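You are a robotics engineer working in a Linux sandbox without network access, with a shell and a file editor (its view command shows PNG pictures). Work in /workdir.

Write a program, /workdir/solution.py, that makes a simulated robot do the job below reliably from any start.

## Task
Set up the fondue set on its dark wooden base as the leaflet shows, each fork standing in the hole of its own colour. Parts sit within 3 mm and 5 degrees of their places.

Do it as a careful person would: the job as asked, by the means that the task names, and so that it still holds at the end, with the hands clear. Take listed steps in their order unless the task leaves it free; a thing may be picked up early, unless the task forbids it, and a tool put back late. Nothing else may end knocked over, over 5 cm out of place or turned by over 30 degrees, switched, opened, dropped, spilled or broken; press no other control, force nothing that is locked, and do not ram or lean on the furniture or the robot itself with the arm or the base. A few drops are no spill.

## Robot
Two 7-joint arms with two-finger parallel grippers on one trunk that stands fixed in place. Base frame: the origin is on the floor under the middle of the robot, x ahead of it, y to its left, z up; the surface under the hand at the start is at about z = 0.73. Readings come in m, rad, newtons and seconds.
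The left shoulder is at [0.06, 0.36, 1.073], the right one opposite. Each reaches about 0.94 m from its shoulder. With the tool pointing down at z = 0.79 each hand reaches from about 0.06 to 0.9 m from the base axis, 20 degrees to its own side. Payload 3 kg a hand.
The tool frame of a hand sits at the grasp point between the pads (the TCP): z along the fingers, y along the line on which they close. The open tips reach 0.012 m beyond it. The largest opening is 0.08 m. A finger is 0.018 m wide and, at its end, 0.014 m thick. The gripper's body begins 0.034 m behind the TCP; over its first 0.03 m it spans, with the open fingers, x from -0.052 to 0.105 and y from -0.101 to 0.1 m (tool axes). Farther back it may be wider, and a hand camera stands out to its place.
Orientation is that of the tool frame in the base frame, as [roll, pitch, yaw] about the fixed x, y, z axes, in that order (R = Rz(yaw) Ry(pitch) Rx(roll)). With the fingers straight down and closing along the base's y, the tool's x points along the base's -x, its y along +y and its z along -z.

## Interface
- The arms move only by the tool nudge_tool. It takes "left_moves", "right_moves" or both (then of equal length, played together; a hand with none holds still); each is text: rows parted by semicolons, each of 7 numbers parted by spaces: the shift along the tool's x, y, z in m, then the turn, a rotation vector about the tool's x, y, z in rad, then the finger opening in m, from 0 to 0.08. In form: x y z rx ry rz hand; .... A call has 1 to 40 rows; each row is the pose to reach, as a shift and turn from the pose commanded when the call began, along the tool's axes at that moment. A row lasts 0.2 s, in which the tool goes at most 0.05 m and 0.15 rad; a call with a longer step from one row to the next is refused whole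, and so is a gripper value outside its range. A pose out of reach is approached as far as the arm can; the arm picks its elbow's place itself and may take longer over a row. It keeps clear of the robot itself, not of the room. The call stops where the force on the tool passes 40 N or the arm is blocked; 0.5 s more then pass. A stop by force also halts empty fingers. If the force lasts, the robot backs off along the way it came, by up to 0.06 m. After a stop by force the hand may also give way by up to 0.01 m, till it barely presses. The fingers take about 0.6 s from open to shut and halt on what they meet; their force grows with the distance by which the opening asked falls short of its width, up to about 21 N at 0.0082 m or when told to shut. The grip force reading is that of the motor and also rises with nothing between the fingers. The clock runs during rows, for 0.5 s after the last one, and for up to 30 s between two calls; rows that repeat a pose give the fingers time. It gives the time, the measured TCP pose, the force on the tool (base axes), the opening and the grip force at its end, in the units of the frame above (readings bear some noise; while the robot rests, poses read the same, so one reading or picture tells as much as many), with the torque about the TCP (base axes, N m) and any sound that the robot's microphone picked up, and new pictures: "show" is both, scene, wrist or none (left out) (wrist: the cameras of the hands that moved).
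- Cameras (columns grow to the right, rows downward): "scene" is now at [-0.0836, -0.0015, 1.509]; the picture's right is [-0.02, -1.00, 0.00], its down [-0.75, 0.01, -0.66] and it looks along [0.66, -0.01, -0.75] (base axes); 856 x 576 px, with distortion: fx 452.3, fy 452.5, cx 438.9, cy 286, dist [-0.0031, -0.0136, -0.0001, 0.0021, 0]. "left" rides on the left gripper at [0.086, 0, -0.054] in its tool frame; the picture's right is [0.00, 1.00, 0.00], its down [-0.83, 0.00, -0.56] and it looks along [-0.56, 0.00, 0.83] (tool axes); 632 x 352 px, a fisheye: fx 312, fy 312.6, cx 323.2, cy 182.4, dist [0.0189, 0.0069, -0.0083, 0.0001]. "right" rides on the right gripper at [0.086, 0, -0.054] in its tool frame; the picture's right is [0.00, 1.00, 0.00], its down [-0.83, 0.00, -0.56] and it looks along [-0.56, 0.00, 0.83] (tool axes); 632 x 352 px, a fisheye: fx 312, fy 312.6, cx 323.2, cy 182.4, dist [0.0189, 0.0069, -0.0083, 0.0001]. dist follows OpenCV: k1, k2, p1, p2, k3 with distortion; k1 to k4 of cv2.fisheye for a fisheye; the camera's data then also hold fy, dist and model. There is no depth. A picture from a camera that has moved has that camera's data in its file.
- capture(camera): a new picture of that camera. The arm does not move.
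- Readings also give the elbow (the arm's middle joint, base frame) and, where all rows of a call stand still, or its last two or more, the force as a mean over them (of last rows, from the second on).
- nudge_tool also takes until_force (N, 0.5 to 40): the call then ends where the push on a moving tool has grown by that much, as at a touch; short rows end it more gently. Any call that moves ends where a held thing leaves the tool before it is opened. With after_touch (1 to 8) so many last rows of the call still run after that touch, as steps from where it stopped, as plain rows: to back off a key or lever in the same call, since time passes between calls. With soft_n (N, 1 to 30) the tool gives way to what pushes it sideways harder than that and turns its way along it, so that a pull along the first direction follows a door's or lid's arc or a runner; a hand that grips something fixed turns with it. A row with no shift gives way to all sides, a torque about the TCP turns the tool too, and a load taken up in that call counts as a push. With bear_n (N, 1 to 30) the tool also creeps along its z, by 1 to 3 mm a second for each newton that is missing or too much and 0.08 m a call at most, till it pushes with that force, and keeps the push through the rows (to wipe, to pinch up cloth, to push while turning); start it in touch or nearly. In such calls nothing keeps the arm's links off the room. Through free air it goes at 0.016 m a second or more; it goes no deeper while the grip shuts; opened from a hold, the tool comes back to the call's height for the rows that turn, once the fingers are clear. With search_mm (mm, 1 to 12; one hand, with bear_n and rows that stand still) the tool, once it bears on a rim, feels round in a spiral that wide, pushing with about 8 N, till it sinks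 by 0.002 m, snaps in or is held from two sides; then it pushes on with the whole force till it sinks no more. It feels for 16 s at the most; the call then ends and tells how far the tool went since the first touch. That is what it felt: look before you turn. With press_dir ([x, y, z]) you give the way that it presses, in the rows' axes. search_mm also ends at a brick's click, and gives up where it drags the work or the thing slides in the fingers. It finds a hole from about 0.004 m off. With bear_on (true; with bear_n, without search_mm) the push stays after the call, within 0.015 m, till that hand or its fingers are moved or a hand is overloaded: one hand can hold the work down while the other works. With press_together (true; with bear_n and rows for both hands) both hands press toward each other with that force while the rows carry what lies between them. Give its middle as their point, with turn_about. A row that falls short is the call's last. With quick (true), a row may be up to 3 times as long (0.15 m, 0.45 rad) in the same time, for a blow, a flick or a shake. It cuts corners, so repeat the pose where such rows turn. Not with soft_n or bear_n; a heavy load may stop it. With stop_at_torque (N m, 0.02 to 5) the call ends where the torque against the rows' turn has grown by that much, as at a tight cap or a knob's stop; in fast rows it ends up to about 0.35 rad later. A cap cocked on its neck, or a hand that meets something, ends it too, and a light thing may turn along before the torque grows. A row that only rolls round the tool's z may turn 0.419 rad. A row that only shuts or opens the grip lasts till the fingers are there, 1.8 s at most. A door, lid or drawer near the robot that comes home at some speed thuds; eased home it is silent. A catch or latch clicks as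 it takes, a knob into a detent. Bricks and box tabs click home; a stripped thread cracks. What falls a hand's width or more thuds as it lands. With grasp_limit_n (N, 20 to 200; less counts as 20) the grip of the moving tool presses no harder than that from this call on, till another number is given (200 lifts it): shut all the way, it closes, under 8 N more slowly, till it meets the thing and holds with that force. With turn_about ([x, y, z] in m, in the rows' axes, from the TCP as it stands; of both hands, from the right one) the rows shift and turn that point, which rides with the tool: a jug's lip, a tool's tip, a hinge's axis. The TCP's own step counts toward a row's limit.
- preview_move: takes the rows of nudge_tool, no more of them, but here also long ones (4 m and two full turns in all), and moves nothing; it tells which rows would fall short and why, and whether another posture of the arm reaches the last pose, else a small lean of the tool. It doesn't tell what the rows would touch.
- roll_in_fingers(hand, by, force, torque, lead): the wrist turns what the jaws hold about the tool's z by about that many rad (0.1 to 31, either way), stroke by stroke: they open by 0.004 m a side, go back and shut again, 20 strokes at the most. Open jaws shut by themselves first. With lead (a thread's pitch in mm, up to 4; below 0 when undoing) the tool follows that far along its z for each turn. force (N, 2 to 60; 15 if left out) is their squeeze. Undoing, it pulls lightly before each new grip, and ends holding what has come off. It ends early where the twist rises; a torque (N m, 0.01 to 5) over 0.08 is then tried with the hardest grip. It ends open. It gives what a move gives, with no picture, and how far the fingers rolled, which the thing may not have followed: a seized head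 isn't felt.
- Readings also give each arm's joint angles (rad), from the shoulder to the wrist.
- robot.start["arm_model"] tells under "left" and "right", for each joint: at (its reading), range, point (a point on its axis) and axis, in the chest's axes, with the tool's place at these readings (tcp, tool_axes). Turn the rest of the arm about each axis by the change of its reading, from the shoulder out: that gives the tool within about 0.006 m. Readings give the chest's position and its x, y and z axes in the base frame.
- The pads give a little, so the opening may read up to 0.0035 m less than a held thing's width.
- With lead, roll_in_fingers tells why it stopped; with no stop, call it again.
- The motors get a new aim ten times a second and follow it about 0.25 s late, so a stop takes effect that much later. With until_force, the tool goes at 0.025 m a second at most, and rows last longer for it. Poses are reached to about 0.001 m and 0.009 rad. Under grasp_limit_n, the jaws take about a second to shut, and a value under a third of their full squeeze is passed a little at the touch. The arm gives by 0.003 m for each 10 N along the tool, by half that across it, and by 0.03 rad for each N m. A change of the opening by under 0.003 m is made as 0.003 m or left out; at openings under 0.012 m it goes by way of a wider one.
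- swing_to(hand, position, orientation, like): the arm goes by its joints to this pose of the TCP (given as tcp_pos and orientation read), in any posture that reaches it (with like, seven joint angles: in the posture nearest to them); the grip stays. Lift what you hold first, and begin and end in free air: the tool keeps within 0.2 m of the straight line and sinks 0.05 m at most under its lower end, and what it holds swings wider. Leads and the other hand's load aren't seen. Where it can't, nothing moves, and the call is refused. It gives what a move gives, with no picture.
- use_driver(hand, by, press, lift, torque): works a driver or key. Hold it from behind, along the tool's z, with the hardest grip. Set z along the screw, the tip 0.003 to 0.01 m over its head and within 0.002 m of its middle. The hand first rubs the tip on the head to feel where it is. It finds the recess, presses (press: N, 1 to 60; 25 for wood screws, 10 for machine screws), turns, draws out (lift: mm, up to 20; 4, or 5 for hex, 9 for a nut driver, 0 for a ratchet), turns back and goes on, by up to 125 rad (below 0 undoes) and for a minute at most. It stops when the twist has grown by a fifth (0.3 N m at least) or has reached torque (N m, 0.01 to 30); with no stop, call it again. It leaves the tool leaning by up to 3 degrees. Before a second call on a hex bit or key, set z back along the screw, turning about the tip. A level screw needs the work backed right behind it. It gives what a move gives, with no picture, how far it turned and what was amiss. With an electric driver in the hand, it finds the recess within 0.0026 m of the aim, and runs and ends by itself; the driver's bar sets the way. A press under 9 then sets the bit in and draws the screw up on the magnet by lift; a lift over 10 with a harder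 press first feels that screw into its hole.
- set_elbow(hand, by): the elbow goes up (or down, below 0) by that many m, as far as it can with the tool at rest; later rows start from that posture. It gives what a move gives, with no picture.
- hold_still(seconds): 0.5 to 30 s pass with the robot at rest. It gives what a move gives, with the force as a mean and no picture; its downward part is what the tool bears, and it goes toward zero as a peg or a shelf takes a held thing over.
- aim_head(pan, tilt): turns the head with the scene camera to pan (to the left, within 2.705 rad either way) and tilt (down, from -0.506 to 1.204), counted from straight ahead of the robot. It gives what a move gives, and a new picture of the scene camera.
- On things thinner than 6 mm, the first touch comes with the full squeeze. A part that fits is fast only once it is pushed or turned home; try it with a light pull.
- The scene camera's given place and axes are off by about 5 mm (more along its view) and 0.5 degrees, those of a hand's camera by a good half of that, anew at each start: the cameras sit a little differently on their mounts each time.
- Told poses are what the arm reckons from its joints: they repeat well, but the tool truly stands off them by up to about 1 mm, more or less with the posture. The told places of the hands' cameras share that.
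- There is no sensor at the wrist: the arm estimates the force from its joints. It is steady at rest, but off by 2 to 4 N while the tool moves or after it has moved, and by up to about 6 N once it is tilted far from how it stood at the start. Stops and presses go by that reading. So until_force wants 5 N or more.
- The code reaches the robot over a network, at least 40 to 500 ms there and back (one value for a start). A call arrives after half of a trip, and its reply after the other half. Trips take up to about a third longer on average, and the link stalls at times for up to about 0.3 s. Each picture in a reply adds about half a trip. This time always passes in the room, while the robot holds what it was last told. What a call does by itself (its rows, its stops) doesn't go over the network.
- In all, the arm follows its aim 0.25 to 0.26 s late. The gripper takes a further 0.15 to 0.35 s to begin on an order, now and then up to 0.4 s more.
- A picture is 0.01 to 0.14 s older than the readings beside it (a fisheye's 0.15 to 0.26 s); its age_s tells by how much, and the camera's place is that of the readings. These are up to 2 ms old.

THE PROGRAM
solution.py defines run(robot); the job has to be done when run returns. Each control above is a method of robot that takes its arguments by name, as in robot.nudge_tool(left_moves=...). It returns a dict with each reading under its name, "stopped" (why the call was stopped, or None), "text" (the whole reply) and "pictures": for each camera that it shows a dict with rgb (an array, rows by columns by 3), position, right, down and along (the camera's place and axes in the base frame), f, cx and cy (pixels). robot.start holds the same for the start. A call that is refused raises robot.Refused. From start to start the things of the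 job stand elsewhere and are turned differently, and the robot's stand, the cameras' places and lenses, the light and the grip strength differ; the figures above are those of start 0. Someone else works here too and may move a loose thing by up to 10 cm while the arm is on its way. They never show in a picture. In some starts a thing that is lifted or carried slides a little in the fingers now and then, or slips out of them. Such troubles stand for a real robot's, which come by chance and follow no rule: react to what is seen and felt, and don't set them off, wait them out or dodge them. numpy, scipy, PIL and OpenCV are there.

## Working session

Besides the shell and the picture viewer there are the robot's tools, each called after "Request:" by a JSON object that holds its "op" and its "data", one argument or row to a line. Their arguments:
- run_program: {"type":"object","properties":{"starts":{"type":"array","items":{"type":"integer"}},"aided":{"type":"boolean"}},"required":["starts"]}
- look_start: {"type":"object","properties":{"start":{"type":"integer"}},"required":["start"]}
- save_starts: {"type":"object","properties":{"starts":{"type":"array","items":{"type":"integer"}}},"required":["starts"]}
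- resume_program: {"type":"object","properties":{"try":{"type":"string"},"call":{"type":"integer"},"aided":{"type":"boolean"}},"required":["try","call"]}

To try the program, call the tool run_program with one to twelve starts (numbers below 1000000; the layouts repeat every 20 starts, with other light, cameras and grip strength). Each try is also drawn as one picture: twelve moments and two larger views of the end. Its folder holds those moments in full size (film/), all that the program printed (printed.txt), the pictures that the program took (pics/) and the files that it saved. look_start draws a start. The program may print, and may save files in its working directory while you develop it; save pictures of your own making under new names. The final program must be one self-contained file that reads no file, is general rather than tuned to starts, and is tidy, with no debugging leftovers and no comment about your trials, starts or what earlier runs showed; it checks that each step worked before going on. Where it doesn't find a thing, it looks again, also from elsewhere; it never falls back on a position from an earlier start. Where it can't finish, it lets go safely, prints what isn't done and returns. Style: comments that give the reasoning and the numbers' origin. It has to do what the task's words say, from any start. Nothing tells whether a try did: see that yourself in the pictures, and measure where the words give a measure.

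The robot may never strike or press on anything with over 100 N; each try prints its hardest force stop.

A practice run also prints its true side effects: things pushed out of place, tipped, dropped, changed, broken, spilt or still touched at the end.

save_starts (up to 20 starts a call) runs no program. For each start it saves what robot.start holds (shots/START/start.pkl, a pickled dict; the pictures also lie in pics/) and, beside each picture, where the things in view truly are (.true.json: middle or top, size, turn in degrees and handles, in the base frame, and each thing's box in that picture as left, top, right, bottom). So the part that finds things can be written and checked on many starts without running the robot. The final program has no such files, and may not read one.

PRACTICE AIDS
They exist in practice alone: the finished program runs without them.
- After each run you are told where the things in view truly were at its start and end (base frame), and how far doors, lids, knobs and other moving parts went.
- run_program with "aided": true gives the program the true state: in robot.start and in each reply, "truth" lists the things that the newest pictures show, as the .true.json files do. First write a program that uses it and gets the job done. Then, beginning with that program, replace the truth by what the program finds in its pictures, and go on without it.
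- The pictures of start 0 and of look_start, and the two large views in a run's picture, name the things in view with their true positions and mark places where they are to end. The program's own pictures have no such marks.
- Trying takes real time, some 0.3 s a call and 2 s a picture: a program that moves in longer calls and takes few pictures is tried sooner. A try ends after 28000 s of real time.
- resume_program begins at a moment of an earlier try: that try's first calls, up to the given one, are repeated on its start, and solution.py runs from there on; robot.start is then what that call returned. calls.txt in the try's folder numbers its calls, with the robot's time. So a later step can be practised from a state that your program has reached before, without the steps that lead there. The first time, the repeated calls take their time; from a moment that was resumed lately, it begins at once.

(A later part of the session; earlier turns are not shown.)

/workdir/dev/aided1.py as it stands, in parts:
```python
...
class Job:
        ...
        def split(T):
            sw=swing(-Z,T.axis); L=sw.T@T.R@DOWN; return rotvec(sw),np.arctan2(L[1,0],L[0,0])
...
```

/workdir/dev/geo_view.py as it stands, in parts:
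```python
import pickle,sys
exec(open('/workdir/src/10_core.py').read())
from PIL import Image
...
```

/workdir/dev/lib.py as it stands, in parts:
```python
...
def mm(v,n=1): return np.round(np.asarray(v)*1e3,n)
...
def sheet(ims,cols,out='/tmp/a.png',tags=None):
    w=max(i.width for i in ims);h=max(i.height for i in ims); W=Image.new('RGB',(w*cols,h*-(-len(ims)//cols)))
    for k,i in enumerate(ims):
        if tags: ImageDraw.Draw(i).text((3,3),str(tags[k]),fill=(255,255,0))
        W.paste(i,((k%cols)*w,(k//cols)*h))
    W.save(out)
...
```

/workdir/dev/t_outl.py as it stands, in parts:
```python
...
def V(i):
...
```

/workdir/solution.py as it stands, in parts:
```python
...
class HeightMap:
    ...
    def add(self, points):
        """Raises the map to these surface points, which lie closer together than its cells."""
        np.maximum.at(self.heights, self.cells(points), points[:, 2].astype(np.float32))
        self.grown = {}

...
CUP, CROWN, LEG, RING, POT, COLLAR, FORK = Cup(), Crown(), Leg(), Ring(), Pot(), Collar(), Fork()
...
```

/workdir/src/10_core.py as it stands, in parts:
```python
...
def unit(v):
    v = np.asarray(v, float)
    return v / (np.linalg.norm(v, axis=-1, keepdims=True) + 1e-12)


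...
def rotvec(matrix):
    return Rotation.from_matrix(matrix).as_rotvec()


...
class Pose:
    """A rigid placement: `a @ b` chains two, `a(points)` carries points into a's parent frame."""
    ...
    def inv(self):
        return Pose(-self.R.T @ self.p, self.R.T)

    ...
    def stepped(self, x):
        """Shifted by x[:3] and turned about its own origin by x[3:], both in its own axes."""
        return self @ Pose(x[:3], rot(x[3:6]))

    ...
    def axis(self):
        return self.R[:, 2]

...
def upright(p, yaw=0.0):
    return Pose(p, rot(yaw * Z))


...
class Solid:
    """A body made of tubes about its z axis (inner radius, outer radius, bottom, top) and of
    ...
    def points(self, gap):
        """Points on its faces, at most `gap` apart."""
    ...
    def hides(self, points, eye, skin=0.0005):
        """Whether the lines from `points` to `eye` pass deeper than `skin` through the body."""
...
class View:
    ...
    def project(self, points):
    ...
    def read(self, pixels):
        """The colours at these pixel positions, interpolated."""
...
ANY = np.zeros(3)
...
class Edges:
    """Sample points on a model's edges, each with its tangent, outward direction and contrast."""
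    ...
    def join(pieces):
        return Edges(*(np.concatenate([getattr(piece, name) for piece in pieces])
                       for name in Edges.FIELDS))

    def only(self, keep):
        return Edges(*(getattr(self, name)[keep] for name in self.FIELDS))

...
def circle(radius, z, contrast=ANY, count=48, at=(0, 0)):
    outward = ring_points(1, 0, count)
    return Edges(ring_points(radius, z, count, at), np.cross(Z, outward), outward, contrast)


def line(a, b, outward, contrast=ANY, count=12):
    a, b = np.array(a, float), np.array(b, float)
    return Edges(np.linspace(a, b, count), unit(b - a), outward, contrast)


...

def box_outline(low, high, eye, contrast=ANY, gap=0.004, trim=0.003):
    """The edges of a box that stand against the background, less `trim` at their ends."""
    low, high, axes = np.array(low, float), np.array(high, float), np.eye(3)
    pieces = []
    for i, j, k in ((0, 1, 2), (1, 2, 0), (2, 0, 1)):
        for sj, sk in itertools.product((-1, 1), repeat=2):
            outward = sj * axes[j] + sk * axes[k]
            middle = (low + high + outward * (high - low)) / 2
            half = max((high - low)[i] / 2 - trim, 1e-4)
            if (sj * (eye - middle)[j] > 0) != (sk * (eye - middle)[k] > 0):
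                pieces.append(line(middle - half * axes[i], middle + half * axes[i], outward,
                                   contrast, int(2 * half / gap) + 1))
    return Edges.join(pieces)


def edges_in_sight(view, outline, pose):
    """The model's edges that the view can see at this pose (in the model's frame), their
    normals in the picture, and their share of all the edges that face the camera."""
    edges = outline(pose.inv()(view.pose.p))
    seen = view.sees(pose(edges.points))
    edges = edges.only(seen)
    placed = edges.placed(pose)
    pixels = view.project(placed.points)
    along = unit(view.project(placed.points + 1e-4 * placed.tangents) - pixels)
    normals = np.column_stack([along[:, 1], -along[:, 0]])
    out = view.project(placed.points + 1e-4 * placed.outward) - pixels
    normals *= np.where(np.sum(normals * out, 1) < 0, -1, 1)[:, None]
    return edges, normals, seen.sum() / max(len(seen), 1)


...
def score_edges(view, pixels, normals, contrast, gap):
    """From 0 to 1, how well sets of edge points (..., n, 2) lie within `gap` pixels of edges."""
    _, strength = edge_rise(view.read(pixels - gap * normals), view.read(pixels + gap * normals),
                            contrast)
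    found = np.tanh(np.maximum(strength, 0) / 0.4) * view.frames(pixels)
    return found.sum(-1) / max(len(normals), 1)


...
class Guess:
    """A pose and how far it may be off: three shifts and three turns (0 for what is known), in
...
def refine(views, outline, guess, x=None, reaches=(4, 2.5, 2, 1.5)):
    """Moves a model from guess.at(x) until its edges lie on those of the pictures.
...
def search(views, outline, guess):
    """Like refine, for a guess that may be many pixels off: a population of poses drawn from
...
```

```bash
    shape = ([(0.025, 0.028, 0.0, 0.036), (0.0, 0.025, 0.0, 0.003)],)
    circles = ((0.025, 0.036), (0.028, 0.036))
    patch = ((0.008, 0.0355), (0.016, 0.0355))
    grip_height, grip_width, opening, sink = 0.030, 0.056, 0.076, 0.012

    def edges(self, eye):
        # The polished wall mirrors the wood around it; only the bright lip stands out.
        return [circle(0.025, 0.0356, DARK_INSIDE, 64), circle(0.028, 0.0352, BRIGHT_INSIDE, 64)]


class Crown(Kind):
    shape = ([(0.0, 0.024, 0.0, 0.006), (0.0, 0.029, 0.006, 0.010), (0.0105, 0.0145, 0.010, 0.024)],)
    circles = ((0.029, 0.009), (0.0105, 0.024))
    patch = ((0.017, 0.010), (0.026, 0.010))
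    period = np.pi / 6
    grip_height, grip_width, opening, sink = 0.0245, 0.029, 0.052, 0.006
    most_lean, over_flange = np.radians(30), True
    DOTS = Edges.join([circle(0.0023, 0.010, DARK_INSIDE, 8, 0.022 * heading(a))
                       for a in np.radians(np.arange(0, 360, 30))])

    def edges(self, eye):
        return [rim(0.029, 0.0097, 1, 1, eye, GOLD_INSIDE), rim(0.029, 0.0063, 1, -1, eye, GOLD_INSIDE),
                circle(0.0105, 0.024, DARK_INSIDE, 32), self.DOTS]


class Leg(Kind):
    shape = ([(0.0, 0.00375, 0.0, 0.087), (0.0, 0.0073, 0.008, 0.079)],)
    patch = ((0.0073, 0.03), (0.0073, 0.055))
    grip_height, grip_width, opening, sink = 0.069, 0.0146, 0.030, 0.008

    def edges(self, eye):
        return [flanks(0.0073, 0.010, 0.077, eye, DARK_INSIDE, 24),
                rim(0.0073, 0.008, 1, -1, eye, DARK_INSIDE, count=32),
                rim(0.0073, 0.079, 1, 1, eye, DARK_INSIDE, ANY, count=32)]


class Ring(Kind):
    shape = ([(0.047, 0.071, 0.0, 0.009)],)
    circles = ((0.071, 0.006), (0.047, 0.006))
    patch = ((0.052, 0.009), (0.066, 0.009))
    period = 2 * np.pi / 3
    grip_radius, grip_height, grip_width, opening, sink = 0.059, 0.009, 0.0245, 0.044, 0.008
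    most_lean = np.radians(22.5)
    HOLES = Edges.join([circle(0.0045, 0.009, ANY, 20, hole) for hole in LEG_HOLES])

    def edges(self, eye):
        return [rim(r, z, wall, face, eye, DARK_INSIDE, count=72)
                for r, wall in ((0.071, 1), (0.047, -1))
                for z, face in ((0.009, 1), (0.0, -1))] + [self.HOLES]

    def can_grip(self, p, R):
        """Between the holes, so that the pins come up clear of the fingers."""
        return np.linalg.norm(p[..., None, :2] - LEG_HOLES[:, :2], axis=-1).min(-1) > 0.02


class Pot(Kind):
    shape = ([(0.0715, 0.075, 0.005, 0.079), (0.0, 0.0715, 0.0, 0.009)],
             [((-0.019, 0.074, 0.050), (0.019, 0.092, 0.060)),
              ((-0.019, -0.092, 0.050), (0.019, -0.074, 0.060))])
    circles = ((0.0715, 0.079), (0.075, 0.079))
    patch = ((0.0733, 0.079),)
    period = np.pi
    grip_radius, grip_height, grip_width, opening, sink = 0.0733, 0.068, 0.005, 0.030, 0.005
    most_lean = np.radians(22.5)

    def edges(self, eye):
        # The glossy wall mirrors the wood, so only the lip and the handles are used.
        return [circle(0.0715, 0.0785, -RED_INSIDE, 120), rim(0.075, 0.0785, 1, 1, eye, RED_INSIDE),
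                Edges.join([box_outline(*box, eye, RED_INSIDE, 0.002) for box in self.boxes])]

    def can_grip(self, p, R):
        """Beside the handles."""
        return np.abs(p[..., 0]) > 0.034


class Collar(Kind):
    shape = ([(0.040, 0.070, 0.0, 0.005), (0.040, 0.076, 0.005, 0.008), (0.040, 0.043, 0.008, 0.024)],)
    circles = ((0.076, 0.007), (0.040, 0.024))
    patch = ((0.055, 0.008), (0.069, 0.008))
    grip_radius, grip_height, grip_width, opening, sink = 0.0415, 0.0225, 0.0035, 0.026, 0.005
    most_lean, over_flange = np.radians(22.5), True

    def edges(self, eye):
        return [rim(0.076, 0.008, 1, 1, eye, count=96), rim(0.076, 0.005, 1, -1, eye, count=96),
                rim(0.043, 0.024, 1, 1, eye, crease=ANY), circle(0.040, 0.024)]


class Fork(Kind):
    shape = ([(0.0, 0.0055, 0.0, 0.088), (0.0, 0.0021, 0.088, 0.165)],
             [((-0.004, -0.001, 0.165), (0.004, 0.001, 0.194))])
    patch = ((0.0055, 0.05), (0.0055, 0.075))
    period = np.pi
    grip_height, grip_width, opening, sink = 0.177, 0.008, 0.022, 0.030

    def edges(self, eye):
        tines = [flanks(0.001, 0.174, 0.192, eye - x * X, count=6).placed(Pose(x * X))
                 for x in (-0.003, 0.003)]
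        return [flanks(0.0055, 0.003, 0.085, eye, count=24), rim(0.0055, 0.0, 1, -1, eye, count=24),
                rim(0.0055, 0.088, 1, 1, eye, count=24), flanks(0.0021, 0.1, 0.16, eye, count=14),
                Edges.join(tines)]

    def can_grip(self, p, R):
        """Across both tines, which keeps it from turning."""
        return np.abs(R[..., 0, 1]) > 0.999


CUP, CROWN, LEG, RING, POT, COLLAR, FORK = Cup(), Crown(), Leg(), Ring(), Pot(), Collar(), Fork()
E
cat > dev/lib.py <<'E'
import pickle,sys,glob,json,time
from PIL import Image,ImageDraw
for f in sorted(glob.glob('/workdir/src/*.py')): exec(compile(open(f).read(),f,'exec'))
np.set_printoptions(suppress=True,linewidth=200)
def mm(v,n=1): return np.round(np.asarray(v)*1e3,n)
def matched(v,outline,pose,reach=2):
    e,n,_=edges_in_sight(v,outline,pose); P=v.project(pose(e.points)); f,w=match_edges(v,P,n,e.contrast,reach); return e,P,n,f,w
def overlay(v,items,size=600,pad=12,box=None):
    M=[matched(v,o,p) for o,p in items]; U=np.concatenate([m[1] for m in M]) if M else []
    if box is None:
        lo,hi=(U.min(0)-pad,U.max(0)+pad) if len(U) else (np.zeros(2),np.array(v.rgb.shape[1::-1])); c=(lo+hi)/2; h=(hi-lo).max()/2; box=[int(c[0]-h),int(c[1]-h),int(c[0]-h)+int(2*h),int(c[1]-h)+int(2*h)]
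    k=size/(box[2]-box[0]); im=Image.fromarray(v.rgb.astype(np.uint8)).crop(box).resize((size,int(k*(box[3]-box[1]))),Image.BICUBIC); D=ImageDraw.Draw(im)
    r=1.3 if k>1.5 else .6
    for e,P,n,f,w in M:
        for u,o in zip(P,(w>0.3)&(np.abs(np.sum((f-P)*n,1))<1)): x,y=(u+.5-box[:2])*k; D.ellipse((x-r,y-r,x+r,y+r),fill=(0,255,0) if o else (255,0,255))
    return im.rotate(180) if v.fisheye else im
def sheet(ims,cols,out='/tmp/a.png',tags=None):
    w=max(i.width for i in ims);h=max(i.height for i in ims); W=Image.new('RGB',(w*cols,h*-(-len(ims)//cols)))
    for k,i in enumerate(ims):
        if tags: ImageDraw.Draw(i).text((3,3),str(tags[k]),fill=(255,255,0))
        W.paste(i,((k%cols)*w,(k//cols)*h))
    W.save(out)
class FakeRobot:
    def __init__(s,start): s.start=start
def start_of(n): return pickle.load(open(f'/workdir/shots/{n}/start.pkl','rb'))
def truth_of(n):
    T=[]
    for c in ['scene','left','right']:
        for t in json.load(open(f'/workdir/shots/{n}/pics/000_{c}.true.json'))['things']:
            if not any(u['name']==t['name'] and u['centre']==t['centre'] for u in T): T.append(t)
    return T
NAMES={'burner cup':CUP,'burner crown':CROWN,'stand leg':LEG,'pot ring':RING,'cheese pot':POT,'splash collar':COLLAR,'fondue fork':FORK}
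def piece_fit(obs,kind,fixed=()):
    """obs: (view,pose). Joint fit of a radial and axial offset per outline piece, poses free."""
    rows=[];n=len(kind.edges(Z)); J=[];r=[];W=[];cnt=np.zeros(n)
    for oi,(v,pose) in enumerate(obs):
        eye=pose.inv()(v.pose.p)
        for pi,pc in enumerate(kind.edges(eye)):
            pc=pc.only(~kind.hides(pc.points,eye)); e,P,nn,f,w=matched(v,lambda _:pc,pose,3)
            if not len(P): continue
            d=np.sum((f-P)*nn,1); j=np.zeros((len(P),2*n+6*len(obs))); s=lambda q:np.sum((v.project(q)-P)*nn,1)/1e-5
            j[:,2*pi]=s(pose(e.points+1e-5*unit(e.outward*[1,1,0]))); j[:,2*pi+1]=s(pose(e.points+1e-5*Z))
            for a in range(6): j[:,2*n+6*oi+a]=s(pose.stepped(1e-5*np.eye(6)[a])(e.points))
            J.append(j);r.append(d);W.append(w);cnt[pi]+=len(d); rows+= [pi]*len(d)
    J=np.concatenate(J);r=np.concatenate(r);W=np.concatenate(W);rows=np.array(rows); x=np.zeros(J.shape[1])
    sg=np.r_[np.full(2*n,.002),np.tile([.003,.003,.003,.05,.05,.05],len(obs))]; sg[list(fixed)]=1e-6
    for sc in (2,1.5,1,.7,.5,.5):
        w=W/(1+((r-J@x)/sc)**2)**2; x=np.linalg.solve(J.T@(w[:,None]*J)+np.diag(sg**-2.),J.T@(w*r))
    for pi in range(n): m=rows==pi; print('   piece',pi,'out %+.2f z %+.2f'%tuple(x[2*pi:2*pi+2]*1e3),'n',m.sum(),'sup %.2f'%np.mean(W[m]*(np.abs(r-J@x)[m]<1)),'mad %.2f'%np.median(np.abs(r-J@x)[m]))
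E
cat > dev/t_outl.py <<'E'
exec(open('/workdir/dev/lib.py').read())
log=pickle.load(open('/workdir/runs/007_start0/log.pkl','rb')); st=start_of(0)
A={s:Arm(FakeRobot(st),s) for s in('left','right')}
for a in A.values(): t=time.time(); print(a.calibrate(),mm(a.mount_error.p,2),time.time()-t)
def V(i):
    t,s,r,p=log[i][:4]; A[s].take_readings({**r,'pictures':{s:p}}); return A[s].view()
B=upright([0.6765,-0.1012,0.7386],np.pi/2); ims=[]
for k,name,i0,p,fx in ((CUP,'burner cup',0,None,(0,1)),(CROWN,'burner crown',6,None,(7,)),(LEG,0,12,(.515,-.15,.742),(1,3,5)),(RING,'pot ring',30,None,(0,1)),(POT,'cheese pot',36,None,(0,1)),(COLLAR,'splash collar',42,None,(0,1)),(FORK,0,48,(.525,.253,.739),(1,3,5,7,9))):
    if name: t=[u for u in truth_of(0) if u['name']==name][0]; P=upright(np.array(t['centre'])-Z*k.height/2,np.radians(t['yaw']))
    else: P=upright(p,np.pi/2)
    v=V(i0).behind([(B,FIXTURES)]); t=time.time(); tl=.15 if name else .015
    f=search([v],k.outline,Guess(P.shifted([.004,-.003,0]),[.006,.006,.003 if name else .0005,tl,tl,.05],P@Pose(k.height*Z*bool(name))))
    say=lambda i,f,P:print('  ',k.name,i,mm(P.p),'tilt',np.round(np.degrees(P.axis[:2]),1),'yaw %.1f sup %.2f %.2f'%(np.degrees(P.yaw),f.support,f.in_view),'%.1fs'%(time.time()-t))
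    say(i0,f,f.pose); obs=[(v,f.pose)]; ims.append(overlay(v,[(k.outline,f.pose)],380))
    T1=V(i0+1).tool; held=T1.inv()@f.pose
    for i in range(i0+1,i0+5 if k is not FORK else i0+3):
        v=V(i); t=time.time()
        f=search([v],k.outline,Guess(v.tool@held,[.002,.001,.002,.05,.05,.03],v.tool)); held=v.tool.inv()@f.pose
        say(i,f,T1@held); obs.append((v,f.pose))
        if i==i0+3 or (k is FORK and i==i0+2): ims.append(overlay(v,[(k.outline,f.pose)],380))
    piece_fit(obs,k,fx)
sheet(ims,5)
E
python3 dev/t_outl.py
```

```text
0.9675878991103373 [ 1.23  2.66 -1.38] 0.06779074668884277
0.8886193678915478 [-1.21 -1.   -4.87] 0.059319257736206055
   cup 0 [452.5  91.3 736.2] tilt [-14.4  -1.5] yaw -26.1 sup 0.80 1.00 0.1s
   cup 1 [452.8  90.7 736.5] tilt [-15.2  -0.3] yaw -26.0 sup 0.80 0.66 0.1s
   cup 2 [452.6  90.1 736.9] tilt [-15.4   0.3] yaw -26.0 sup 0.80 0.64 0.1s
   cup 3 [452.5  90.1 737. ] tilt [-15.3   0.4] yaw -26.0 sup 0.79 0.64 0.1s
   cup 4 [452.9  90.9 736.4] tilt [-15.4  -0.3] yaw -25.9 sup 0.81 0.66 0.1s
   piece 0 out +0.00 z +0.00 n 232 sup 0.93 mad 0.19
   piece 1 out -0.05 z -0.30 n 228 sup 0.69 mad 0.49
   crown 6 [526.1 -69.8 737.8] tilt [-0.9 -1.2] yaw 90.1 sup 0.90 1.00 0.1s
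   crown 7 [525.9 -69.  738.2] tilt [-2.2 -1.7] yaw 89.7 sup 0.71 0.63 0.1s
   crown 8 [526.1 -68.9 738. ] tilt [-2.5 -1. ] yaw 89.5 sup 0.70 0.62 0.1s
   crown 9 [525.5 -69.3 738.5] tilt [-2.  -0.5] yaw 90.0 sup 0.67 0.66 0.1s
   crown 10 [525.7 -69.3 738.3] tilt [-2.3 -0.4] yaw 89.8 sup 0.69 0.64 0.1s
   piece 0 out -0.17 z -0.68 n 79 sup 0.86 mad 0.18
   piece 1 out -0.18 z +0.36 n 80 sup 0.82 mad 0.25
   piece 2 out +0.26 z -0.78 n 160 sup 0.97 mad 0.16
   piece 3 out +0.26 z +0.00 n 259 sup 0.97 mad 0.14
   leg 12 [ 516.  -149.9  742. ] tilt [-0.4 -0.1] yaw 90.0 sup 0.91 1.00 0.1s
   leg 13 [ 515.1 -149.3  742.4] tilt [-0.7 -0.2] yaw 90.1 sup 0.80 1.00 0.1s
   leg 14 [ 515.2 -149.3  742.6] tilt [-0.8 -0.3] yaw 90.1 sup 0.77 1.00 0.1s
   leg 15 [ 515.4 -149.2  742.4] tilt [-0.8 -0.3] yaw 90.1 sup 0.71 1.00 0.1s
   leg 16 [ 515.2 -149.5  742.4] tilt [-0.7 -0. ] yaw 90.1 sup 0.79 1.00 0.1s
   piece 0 out -0.03 z +0.00 n 240 sup 0.76 mad 0.30
   piece 1 out -0.04 z -0.00 n 75 sup 0.92 mad 0.10
   piece 2 out +0.04 z +0.00 n 140 sup 0.79 mad 0.19
   ring 30 [ 694.3 -431.2  745.7] tilt [0.3 0.2] yaw 90.0 sup 0.88 0.93 0.1s
   ring 31 [ 694.  -431.1  746.1] tilt [0.1 0.4] yaw 90.0 sup 0.74 0.72 0.1s
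   ring 32 [ 693.8 -431.1  746.3] tilt [0.2 0.8] yaw 89.7 sup 0.74 0.72 0.1s
   ring 33 [ 693.8 -431.1  746.4] tilt [-0.   0.7] yaw 89.8 sup 0.64 0.72 0.1s
   ring 34 [ 693.8 -431.2  746.3] tilt [0.1 0.6] yaw 89.6 sup 0.59 0.72 0.1s
   piece 0 out -0.00 z -0.00 n 178 sup 0.83 mad 0.13
   piece 1 out +0.01 z +1.20 n 93 sup 0.86 mad 0.19
   piece 2 out +0.08 z -0.06 n 125 sup 0.57 mad 0.42
   piece 3 out -0.17 z +0.72 n 158 sup 0.78 mad 0.20
   piece 4 out +0.07 z +0.52 n 220 sup 0.95 mad 0.20
   pot 36 [647.1 212.  739.3] tilt [0.  0.1] yaw -169.2 sup 0.77 0.93 0.1s
   pot 37 [652.4 219.8 739.1] tilt [-1.6 -3.2] yaw -169.5 sup 0.50 0.46 0.1s
   pot 38 [653.4 217.6 736.5] tilt [-2.6 -1.3] yaw -169.7 sup 0.50 0.49 0.1s
   pot 39 [655.2 218.9 735.9] tilt [-3.6 -1.7] yaw -169.5 sup 0.46 0.51 0.1s
   pot 40 [655.3 219.  736. ] tilt [-3.4 -1.7] yaw -169.6 sup 0.44 0.51 0.1s
   piece 0 out +0.00 z -0.00 n 305 sup 0.68 mad 0.30
   piece 1 out -0.64 z +1.07 n 54 sup 0.57 mad 0.52
   piece 2 out -0.65 z +2.18 n 215 sup 0.61 mad 0.35
   collar 42 [ 537.7 -350.6  739.6] tilt [-0.2  0. ] yaw 90.0 sup 0.76 0.95 0.1s
   collar 43 [ 536.9 -351.4  739.5] tilt [-0.1 -0.2] yaw 90.3 sup 0.73 0.68 0.1s
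   collar 44 [ 537.3 -351.6  739.1] tilt [-0.   0.5] yaw 90.2 sup 0.69 0.68 0.1s
   collar 45 [ 537.3 -351.4  738.3] tilt [0.3 0.4] yaw 90.1 sup 0.83 0.68 0.1s
   collar 46 [ 536.4 -350.7  740.9] tilt [ 1.5 -2.2] yaw 90.0 sup 0.76 0.68 0.1s
   piece 0 out +0.00 z +0.00 n 282 sup 0.94 mad 0.09
   piece 1 out -0.14 z +1.26 n 66 sup 1.00 mad 0.14
   piece 2 out -0.05 z -0.92 n 182 sup 0.69 mad 0.17
   piece 3 out -0.18 z -0.82 n 176 sup 0.90 mad 0.12
   fork 48 [524.8 252.1 739. ] tilt [0.  0.2] yaw 90.0 sup 1.00 0.75 0.2s
   fork 49 [525.3 252.  737.8] tilt [-0.2  0. ] yaw 89.8 sup 0.81 0.96 0.1s
   fork 50 [527.4 252.2 736.4] tilt [-0.9 -0.1] yaw 89.8 sup 1.00 0.98 0.1s
   piece 0 out -0.26 z +0.00 n 128 sup 0.88 mad 0.15
   piece 1 out -0.22 z -0.00 n 24 sup 0.70 mad 0.34
   piece 2 out -0.11 z +0.00 n 30 sup 1.00 mad 0.10
   piece 3 out -0.15 z -0.00 n 84 sup 1.00 mad 0.18
   piece 4 out -0.09 z +0.00 n 30 sup 0.83 mad 0.26
```

View /tmp/a.png

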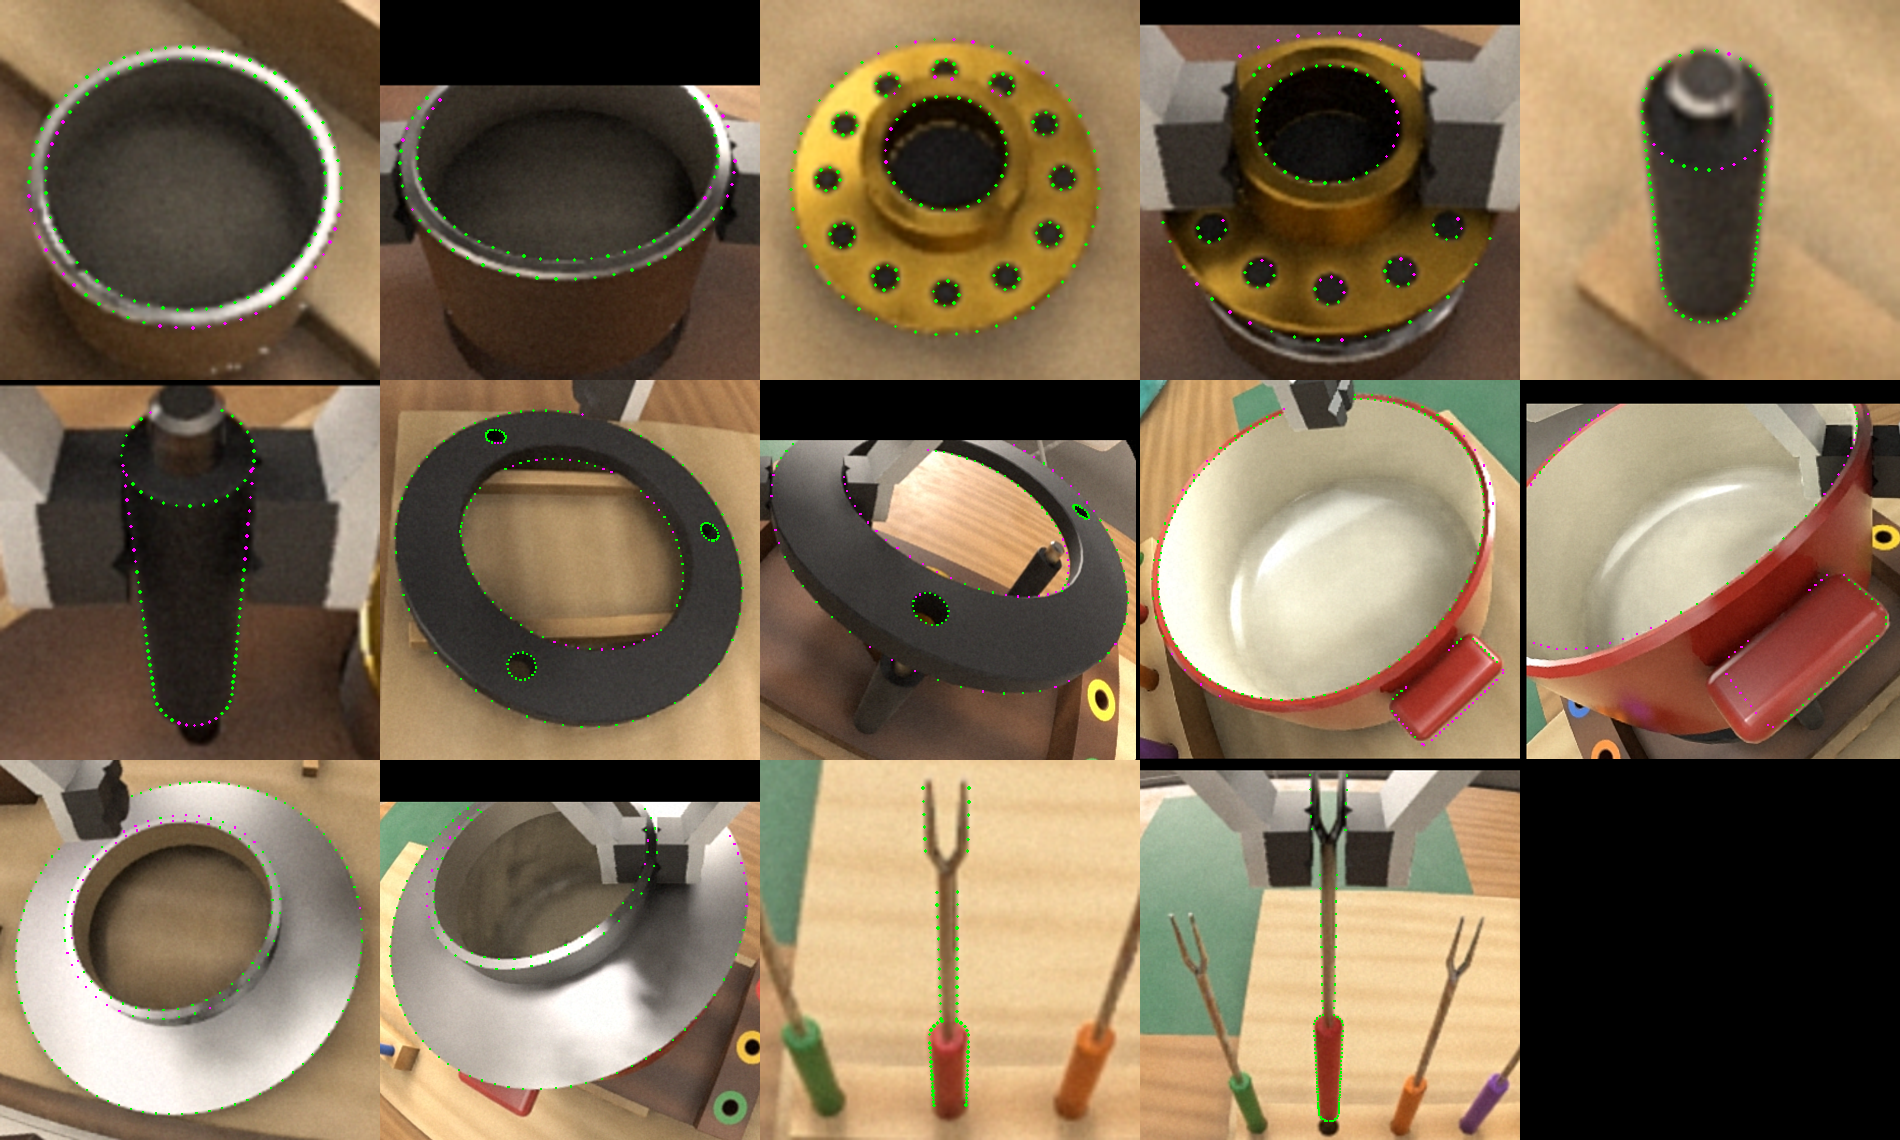

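```bash
cd /workdir && cat > dev/t_pot.py <<'E'
exec(open('/workdir/dev/t_outl.py').read().split("B=upright")[0])
lip=lambda eye:circle(0.0715,0.0785,-RED_INSIDE,160)
P=upright([.6471,.212,.7393],np.radians(-169.2)); obs=[];ims=[]
T1=V(37).tool; held=T1.inv()@P
for i in (36,37,38,39,40,41):
    v=V(i)
    if i==36: g=Guess(P,[.002]*3+[.02,.02,0])
    elif i==41: g=Guess(upright([.677,-.102,.8315],np.radians(91)),[.002]*3+[.02,.02,0])
    else: g=Guess(v.tool@held,[.002,.001,.002,.06,.06,.06],v.tool)
    f=search([v],lip,g); Q=f.pose if i in(36,41) else T1@v.tool.inv()@f.pose
    print(i,mm(Q.p),np.round(np.degrees(Q.axis[:2]),1),'sup %.2f %.2f'%(f.support,f.in_view),'tcp in pot',mm(f.pose.inv()(v.tool.p)),'rot in tool',mm(rotvec((v.tool.inv()@f.pose).R@held.R.T)))
    obs.append((v,f.pose)); ims.append(overlay(v,[(POT.outline,f.pose)],940,box=[0,0,632,352]))
sheet([ims[i] for i in (0,1,3,5)],2)
E
python3 dev/t_pot.py
```

```text
0.9675878991103373 [ 1.23  2.66 -1.38] 0.0632932186126709
0.8886193678915478 [-1.21 -1.   -4.87] 0.06261682510375977
36 [647.1 212.  739.3] [0.  0.1] sup 0.99 0.92 tcp in pot [-51.8  52.6 138.8] rot in tool [-9.   2.5 -1.4]
37 [645.9 210.8 739.5] [1.6 0.5] sup 0.64 0.38 tcp in pot [-51.   51.2  70.3] rot in tool [-17.8  22.8  -0.8]
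38 [649.6 210.9 737.6] [-1.5  1. ] sup 0.75 0.41 tcp in pot [-51.2  51.5  68.7] rot in tool [30.8  0.1  6.6]
39 [649.7 208.9 737.8] [-2.2  1.5] sup 0.77 0.41 tcp in pot [-51.3  51.2  67.4] rot in tool [ 46.4   0.8 -13.2]
40 [649.  209.1 738.4] [-1.7  1.2] sup 0.75 0.39 tcp in pot [-51.3  51.2  67.4] rot in tool [ 36.4   1.9 -14.4]
41 [ 675.5 -102.8  833.3] [ 0.7 -0.9] sup 0.77 0.93 tcp in pot [-47.7  48.7 133.5] rot in tool [-8.7 17.1  0.7]
```

View /tmp/a.png

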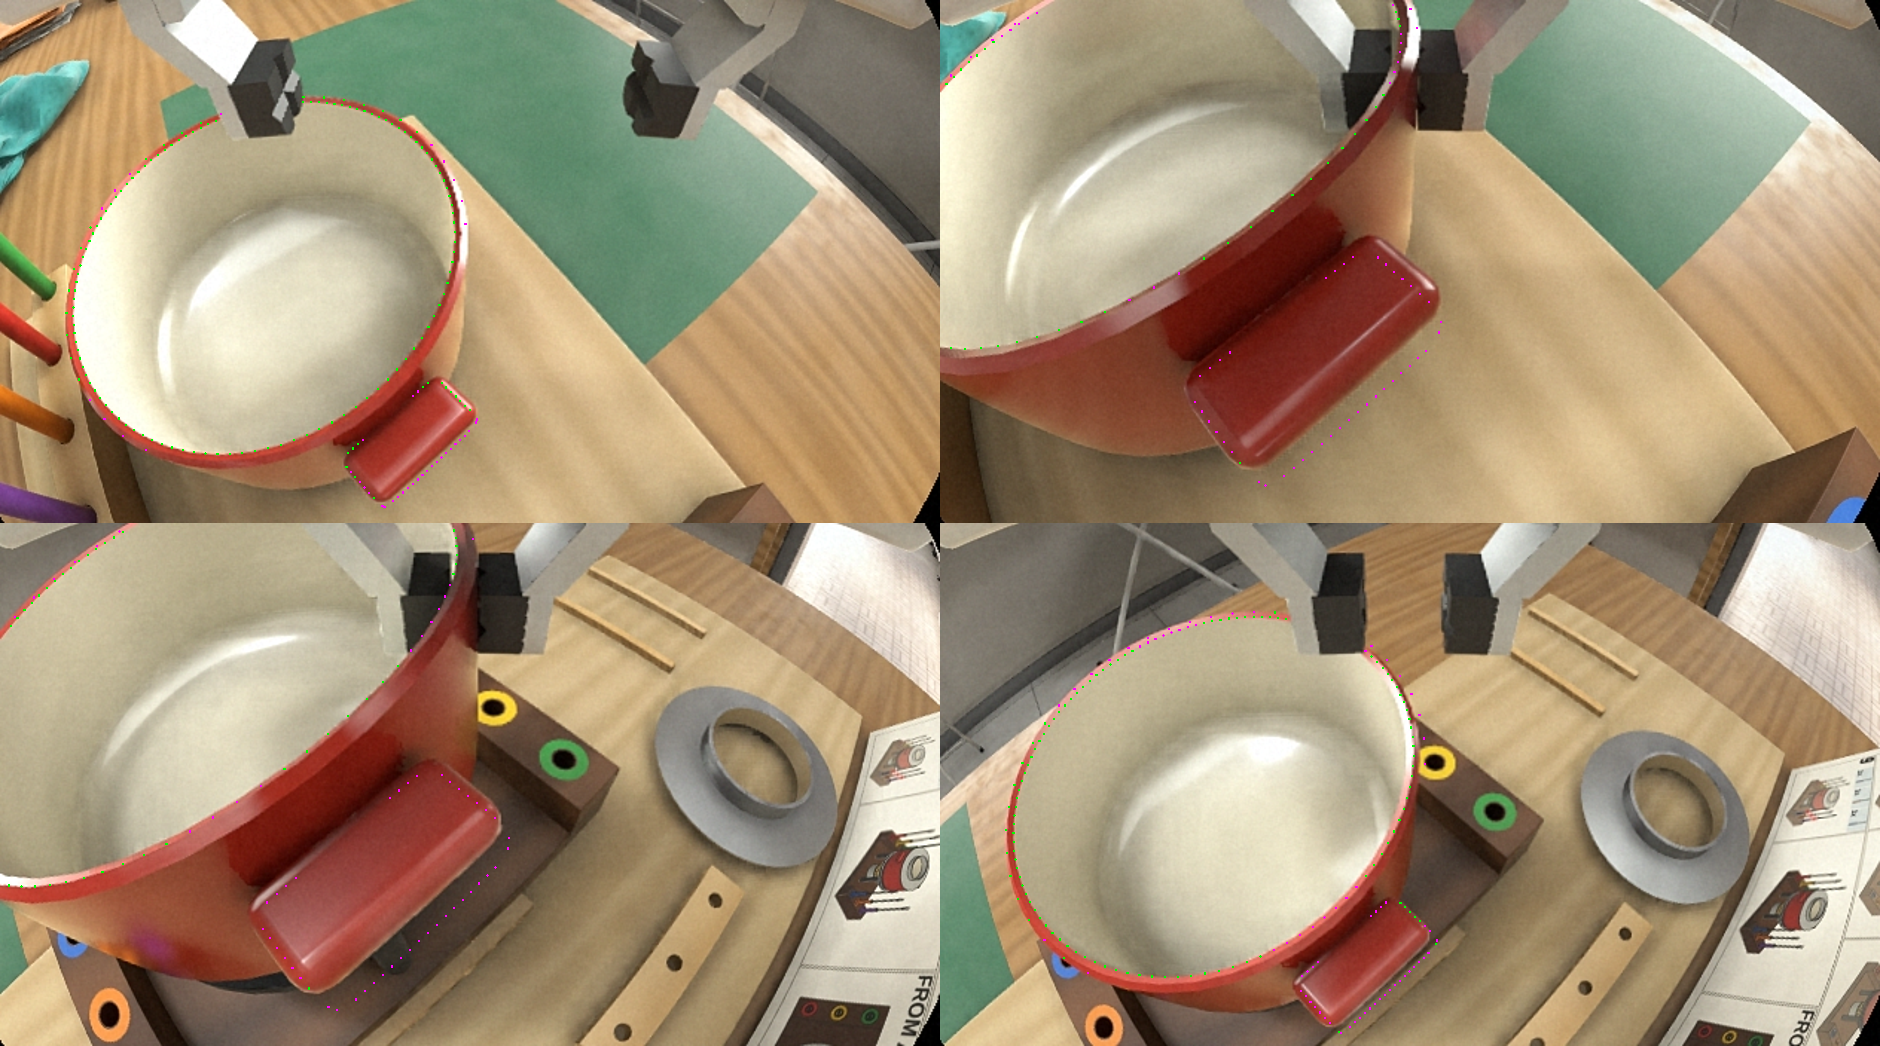

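```bash
cd /workdir && python3 - <<'E'
s=open('src/10_core.py').read()
a=s.index("def box_outline"); b=s.index("def edges_in_sight")
s=s[:a]+'''def box_outline(low, high, eye, contrast=ANY, gap=0.004, rounding=0.0):
    """The edges of a box that stand against the background; they may be rounded."""
    low, high, axes = np.add(low, rounding), np.subtract(high, rounding), np.eye(3)
    pieces = []
    for i, j, k in ((0, 1, 2), (1, 2, 0), (2, 0, 1)):
        for sj, sk in itertools.product((-1, 1), repeat=2):
            corner = sj * axes[j] + sk * axes[k]
            middle = (low + high + corner * (high - low)) / 2
            if (sj * (eye - middle)[j] > 0) != (sk * (eye - middle)[k] > 0):
                outward = unit(np.cross(axes[i], eye - middle))
                outward *= np.sign(outward @ corner)
                middle, half = middle + rounding * outward, (high - low)[i] / 2
                pieces.append(line(middle - half * axes[i], middle + half * axes[i], outward,
                                   contrast, int(2 * half / gap) + 1))
    return Edges.join(pieces)


'''+s[b:]
open('src/10_core.py','w').write(s)
E
cat >> dev/t_pot.py <<'E'
def handles(g):
    def o(eye):
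        e=Edges.join([box_outline((-g[0],y0,g[2]),(g[0],y1,g[3]),eye,RED_INSIDE,.0015,g[4]) for y0,y1 in((.07,g[1]),(-g[1],-.07))])
        e=e.only(np.abs(e.points[:,1])>.078); return e.only(~Solid(POT.tubes).hides(e.points,eye))
    return o
def sc(g):
    t=0
    for v,p in obs:
        best=0
        for dy in (-.02,-.01,0,.01,.02):
            q=p.stepped([0,0,0,0,0,dy]); e,n,_=edges_in_sight(v,handles(g),q); best=max(best,score_edges(v,v.project(q(e.points)),n,e.contrast,2.5))
        t+=best
    return t/len(obs)
from scipy.optimize import differential_evolution as de
r=de(lambda x:-sc([x[0],.092,*x[1:]]),[(.018,.023),(.05,.06),(.058,.07),(.001,.004)],popsize=6,maxiter=12,polish=False,seed=1); g=np.array([r.x[0],.092,*r.x[1:]]); print(mm(g),r.fun)
from scipy.optimize import minimize
def total(g,show=False):
    o=lambda eye:Edges.join([lip(eye),handles(g)(eye)]); t=0
    for k,(v,p) in enumerate(obs):
        f=refine([v],o,Guess(p,[.003]*3+[.04]*3,p@Pose(.07*Z)),reaches=(6,4,3,2,2)); e,P,n,fd,w=matched(v,o,f.pose,3); t+=np.mean(w*np.exp(-.5*(np.sum((fd-P)*n,1)/.6)**2))
        if show: Q=f.pose if k in(0,5) else T1@v.tool.inv()@f.pose; print(mm(Q.p),np.round(np.degrees([*Q.axis[:2],Q.yaw]),1),'%.2f'%f.support); ims[k]=overlay(v,[(o,f.pose)],940,box=[0,0,632,352])
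    return -t/len(obs)
r=minimize(lambda x:total([x[0],.092,*x[1:]]),g[[0,2,3,4]],method='Nelder-Mead',options=dict(maxfev=90,initial_simplex=np.vstack([g[[0,2,3,4]],g[[0,2,3,4]]+.0008*np.eye(4)]))); g=[r.x[0],.092,*r.x[1:]]; print(mm(g,2),total(g,True))
sheet([ims[i] for i in (1,3)],2)
E
time python3 dev/t_pot.py | tail -8
```

```text
0.9675878991103373 [ 1.23  2.66 -1.38] 0.059178829193115234
0.8886193678915478 [-1.21 -1.   -4.87] 0.056587934494018555
36 [647.1 212.  739.3] [0.  0.1] sup 0.99 0.92 tcp in pot [-51.8  52.6 138.8] rot in tool [-9.   2.5 -1.4]
37 [645.9 210.8 739.5] [1.6 0.5] sup 0.64 0.38 tcp in pot [-51.   51.2  70.3] rot in tool [-17.8  22.8  -0.8]
38 [649.6 210.9 737.6] [-1.5  1. ] sup 0.75 0.41 tcp in pot [-51.2  51.5  68.7] rot in tool [30.8  0.1  6.6]
39 [649.7 208.9 737.8] [-2.2  1.5] sup 0.77 0.41 tcp in pot [-51.3  51.2  67.4] rot in tool [ 46.4   0.8 -13.2]
40 [649.  209.1 738.4] [-1.7  1.2] sup 0.75 0.39 tcp in pot [-51.3  51.2  67.4] rot in tool [ 36.4   1.9 -14.4]
41 [ 675.5 -102.8  833.3] [ 0.7 -0.9] sup 0.77 0.93 tcp in pot [-47.7  48.7 133.5] rot in tool [-8.7 17.1  0.7]Traceback (most recent call last):
    calc_energies = list(
        self._mapwrapper(self.func, parameters_pop[0:S])
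    )
    return self.f(x, *self.args)
           ~~~~~~^^^^^^^^^^^^^^^
  File "/workdir/dev/t_pot.py", line 28, in <lambda>
    r=de(lambda x:-sc([x[0],.092,*x[1:]]),[(.018,.023),(.05,.06),(.058,.07),(.001,.004)],popsize=6,maxiter=12,polish=False,seed=1); g=np.array([r.x[0],.092,*r.x[1:]]); print(mm(g),r.fun)
                   ~~^^^^^^^^^^^^^^^^^^^^
  File "/workdir/dev/t_pot.py", line 24, in sc
    q=p.stepped([0,0,0,0,0,dy]); e,n,_=edges_in_sight(v,handles(g),q); best=max(best,score_edges(v,v.project(q(e.points)),n,e.contrast,2.5))
                                       ~~~~~~~~~~~~~~^^^^^^^^^^^^^^^^
  File "/workdir/src/10_core.py", line 303, in edges_in_sight
    edges = outline(pose.inv()(view.pose.p))
  File "/workdir/dev/t_pot.py", line 16, in o
    e=Edges.join([box_outline((-g[0],y0,g[2]),(g[0],y1,g[3]),eye,RED_INSIDE,.0015,g[4]) for y0,y1 in((.07,g[1]),(-g[1],-.07))])
                  ~~~~~~~~~~~^^^^^^^^^^^^^^^^^^^^^^^^^^^^^^^^^^^^^^^^^^^^^^^^^^^^^^^^^^
  File "/workdir/src/10_core.py", line 295, in box_outline
    pieces.append(line(middle - half * axes[i], middle + half * axes[i], outward,
                  ~~~~^^^^^^^^^^^^^^^^^^^^^^^^^^^^^^^^^^^^^^^^^^^^^^^^^^^^^^^^^^^
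                       contrast, int(2 * half / gap) + 1))
                       ^^^^^^^^^^^^^^^^^^^^^^^^^^^^^^^^^^
  File "/workdir/src/10_core.py", line 256, in line
    return Edges(np.linspace(a, b, count), unit(b - a), outward, contrast)
                 ~~~~~~~~~~~^^^^^^^^^^^^^
    raise ValueError(
        f"Number of samples, {num}, must be non-negative."
    )
ValueError: Number of samples, -1, must be non-negative.

The above exception was the direct cause of the following exception:

Traceback (most recent call last):
  File "/workdir/dev/t_pot.py", line 28, in <module>
    r=de(lambda x:-sc([x[0],.092,*x[1:]]),[(.018,.023),(.05,.06),(.058,.07),(.001,.004)],popsize=6,maxiter=12,polish=False,seed=1); g=np.array([r.x[0],.092,*r.x[1:]]); print(mm(g),r.fun)
RuntimeError: The map-like callable must be of the form f(func, iterable), returning a sequence of numbers the same length as 'iterable'

real	0m2.959s
user	0m2.995s
sys	0m0.135s
```

View /tmp/a.png

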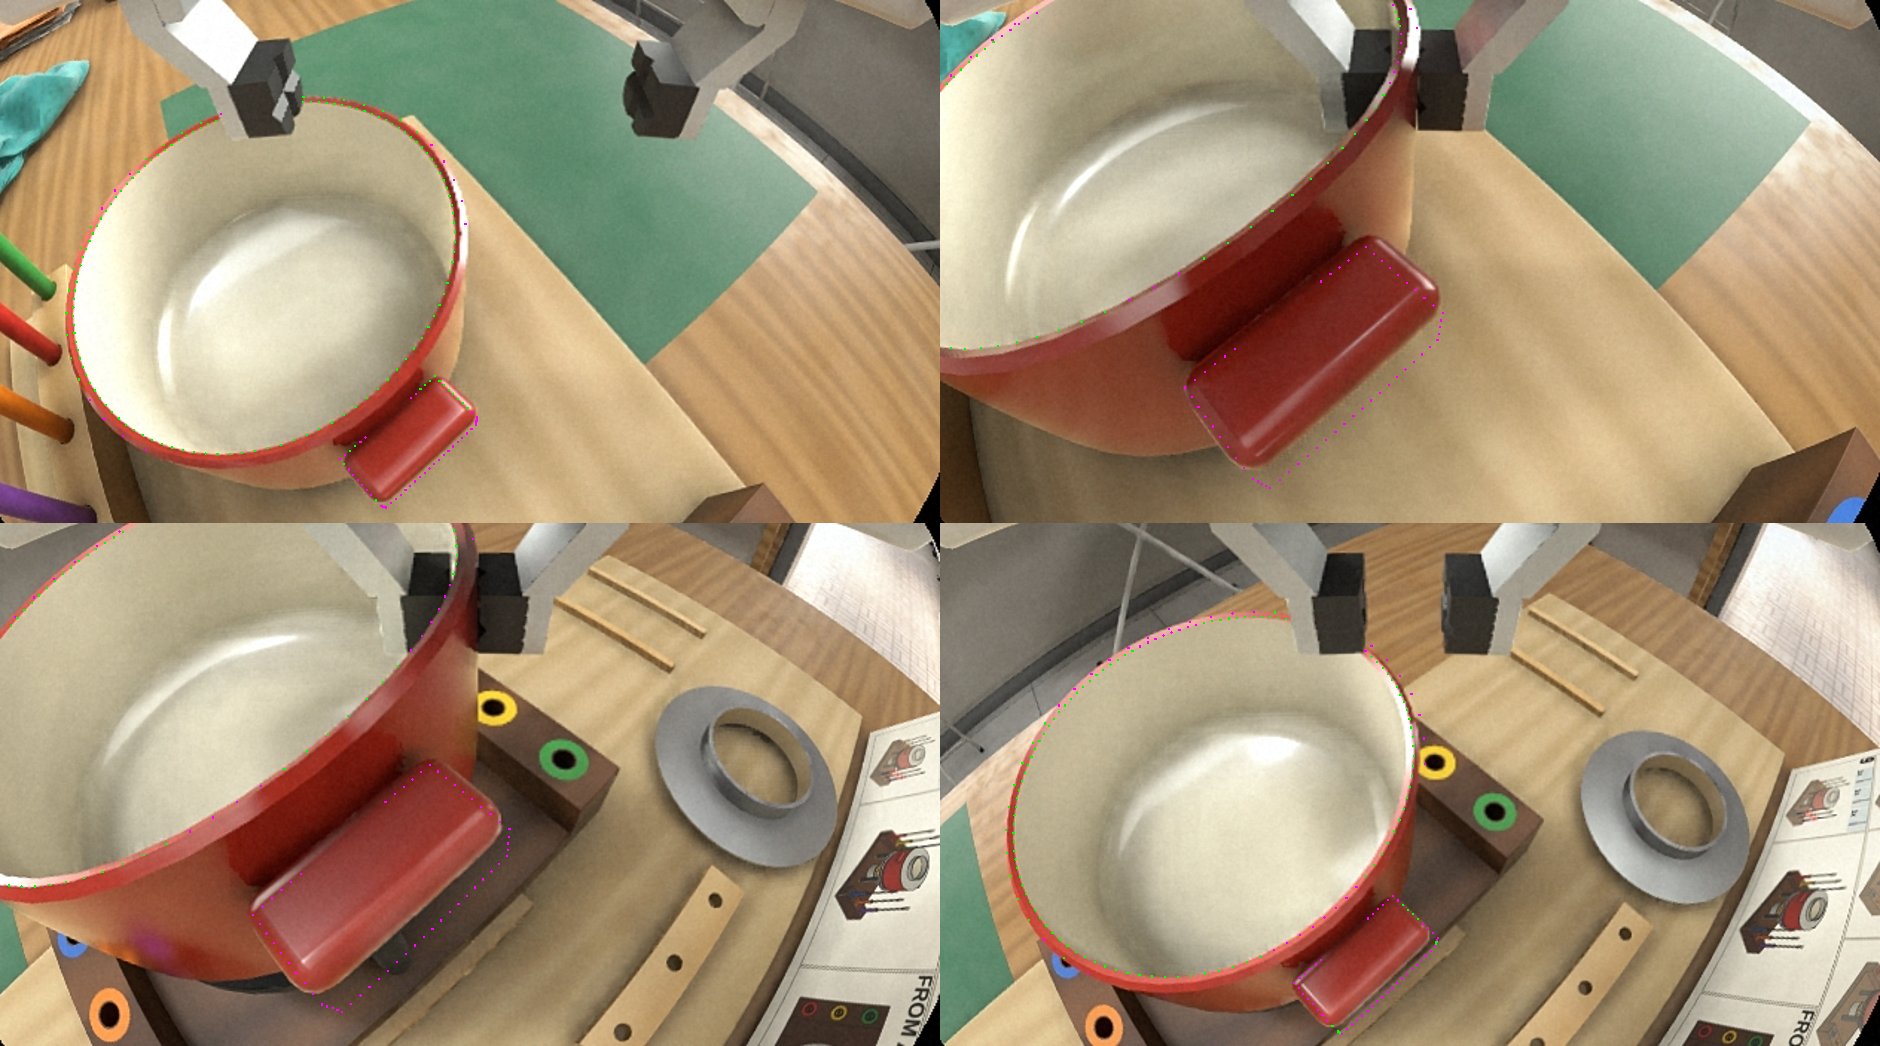

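```bash
cd /workdir && sed -i 's/int(2\*half/int(2*half/; s/(.018,.023),(.05,.06),(.058,.07),(.001,.004)/(.018,.023),(.05,.056),(.062,.068),(.001,.003)/' dev/t_pot.py && sed -i 's/contrast, int(2 \* half \/ gap) + 1))/contrast, int(2 * abs(half) \/ gap) + 1))/' src/10_core.py && python3 dev/t_pot.py 2>&1| tail -8;  sed -i 's/contrast, int(2 \* abs(half) \/ gap) + 1))/contrast, int(2 * half \/ gap) + 1))/' src/10_core.py
```

```text
[19.  92.  56.  65.5  2.7] -0.4878447945129851
[647.1 211.8 739.4] [   0.     0.2 -169.2] 0.96
[648.  212.2 740. ] [  -0.1   -0.1 -169.5] 0.82
[649.5 210.7 737.6] [  -1.4    1.1 -169.4] 0.81
[649.8 208.6 737.9] [  -2.2    1.6 -168.6] 0.59
[649.  208.8 738.6] [  -1.7    1.3 -168.4] 0.59
[ 675.2 -102.7  833.4] [ 0.8 -1.  90.3] 0.75
[19.35 92.   56.49 65.18  3.21] -0.6944512244385099
```

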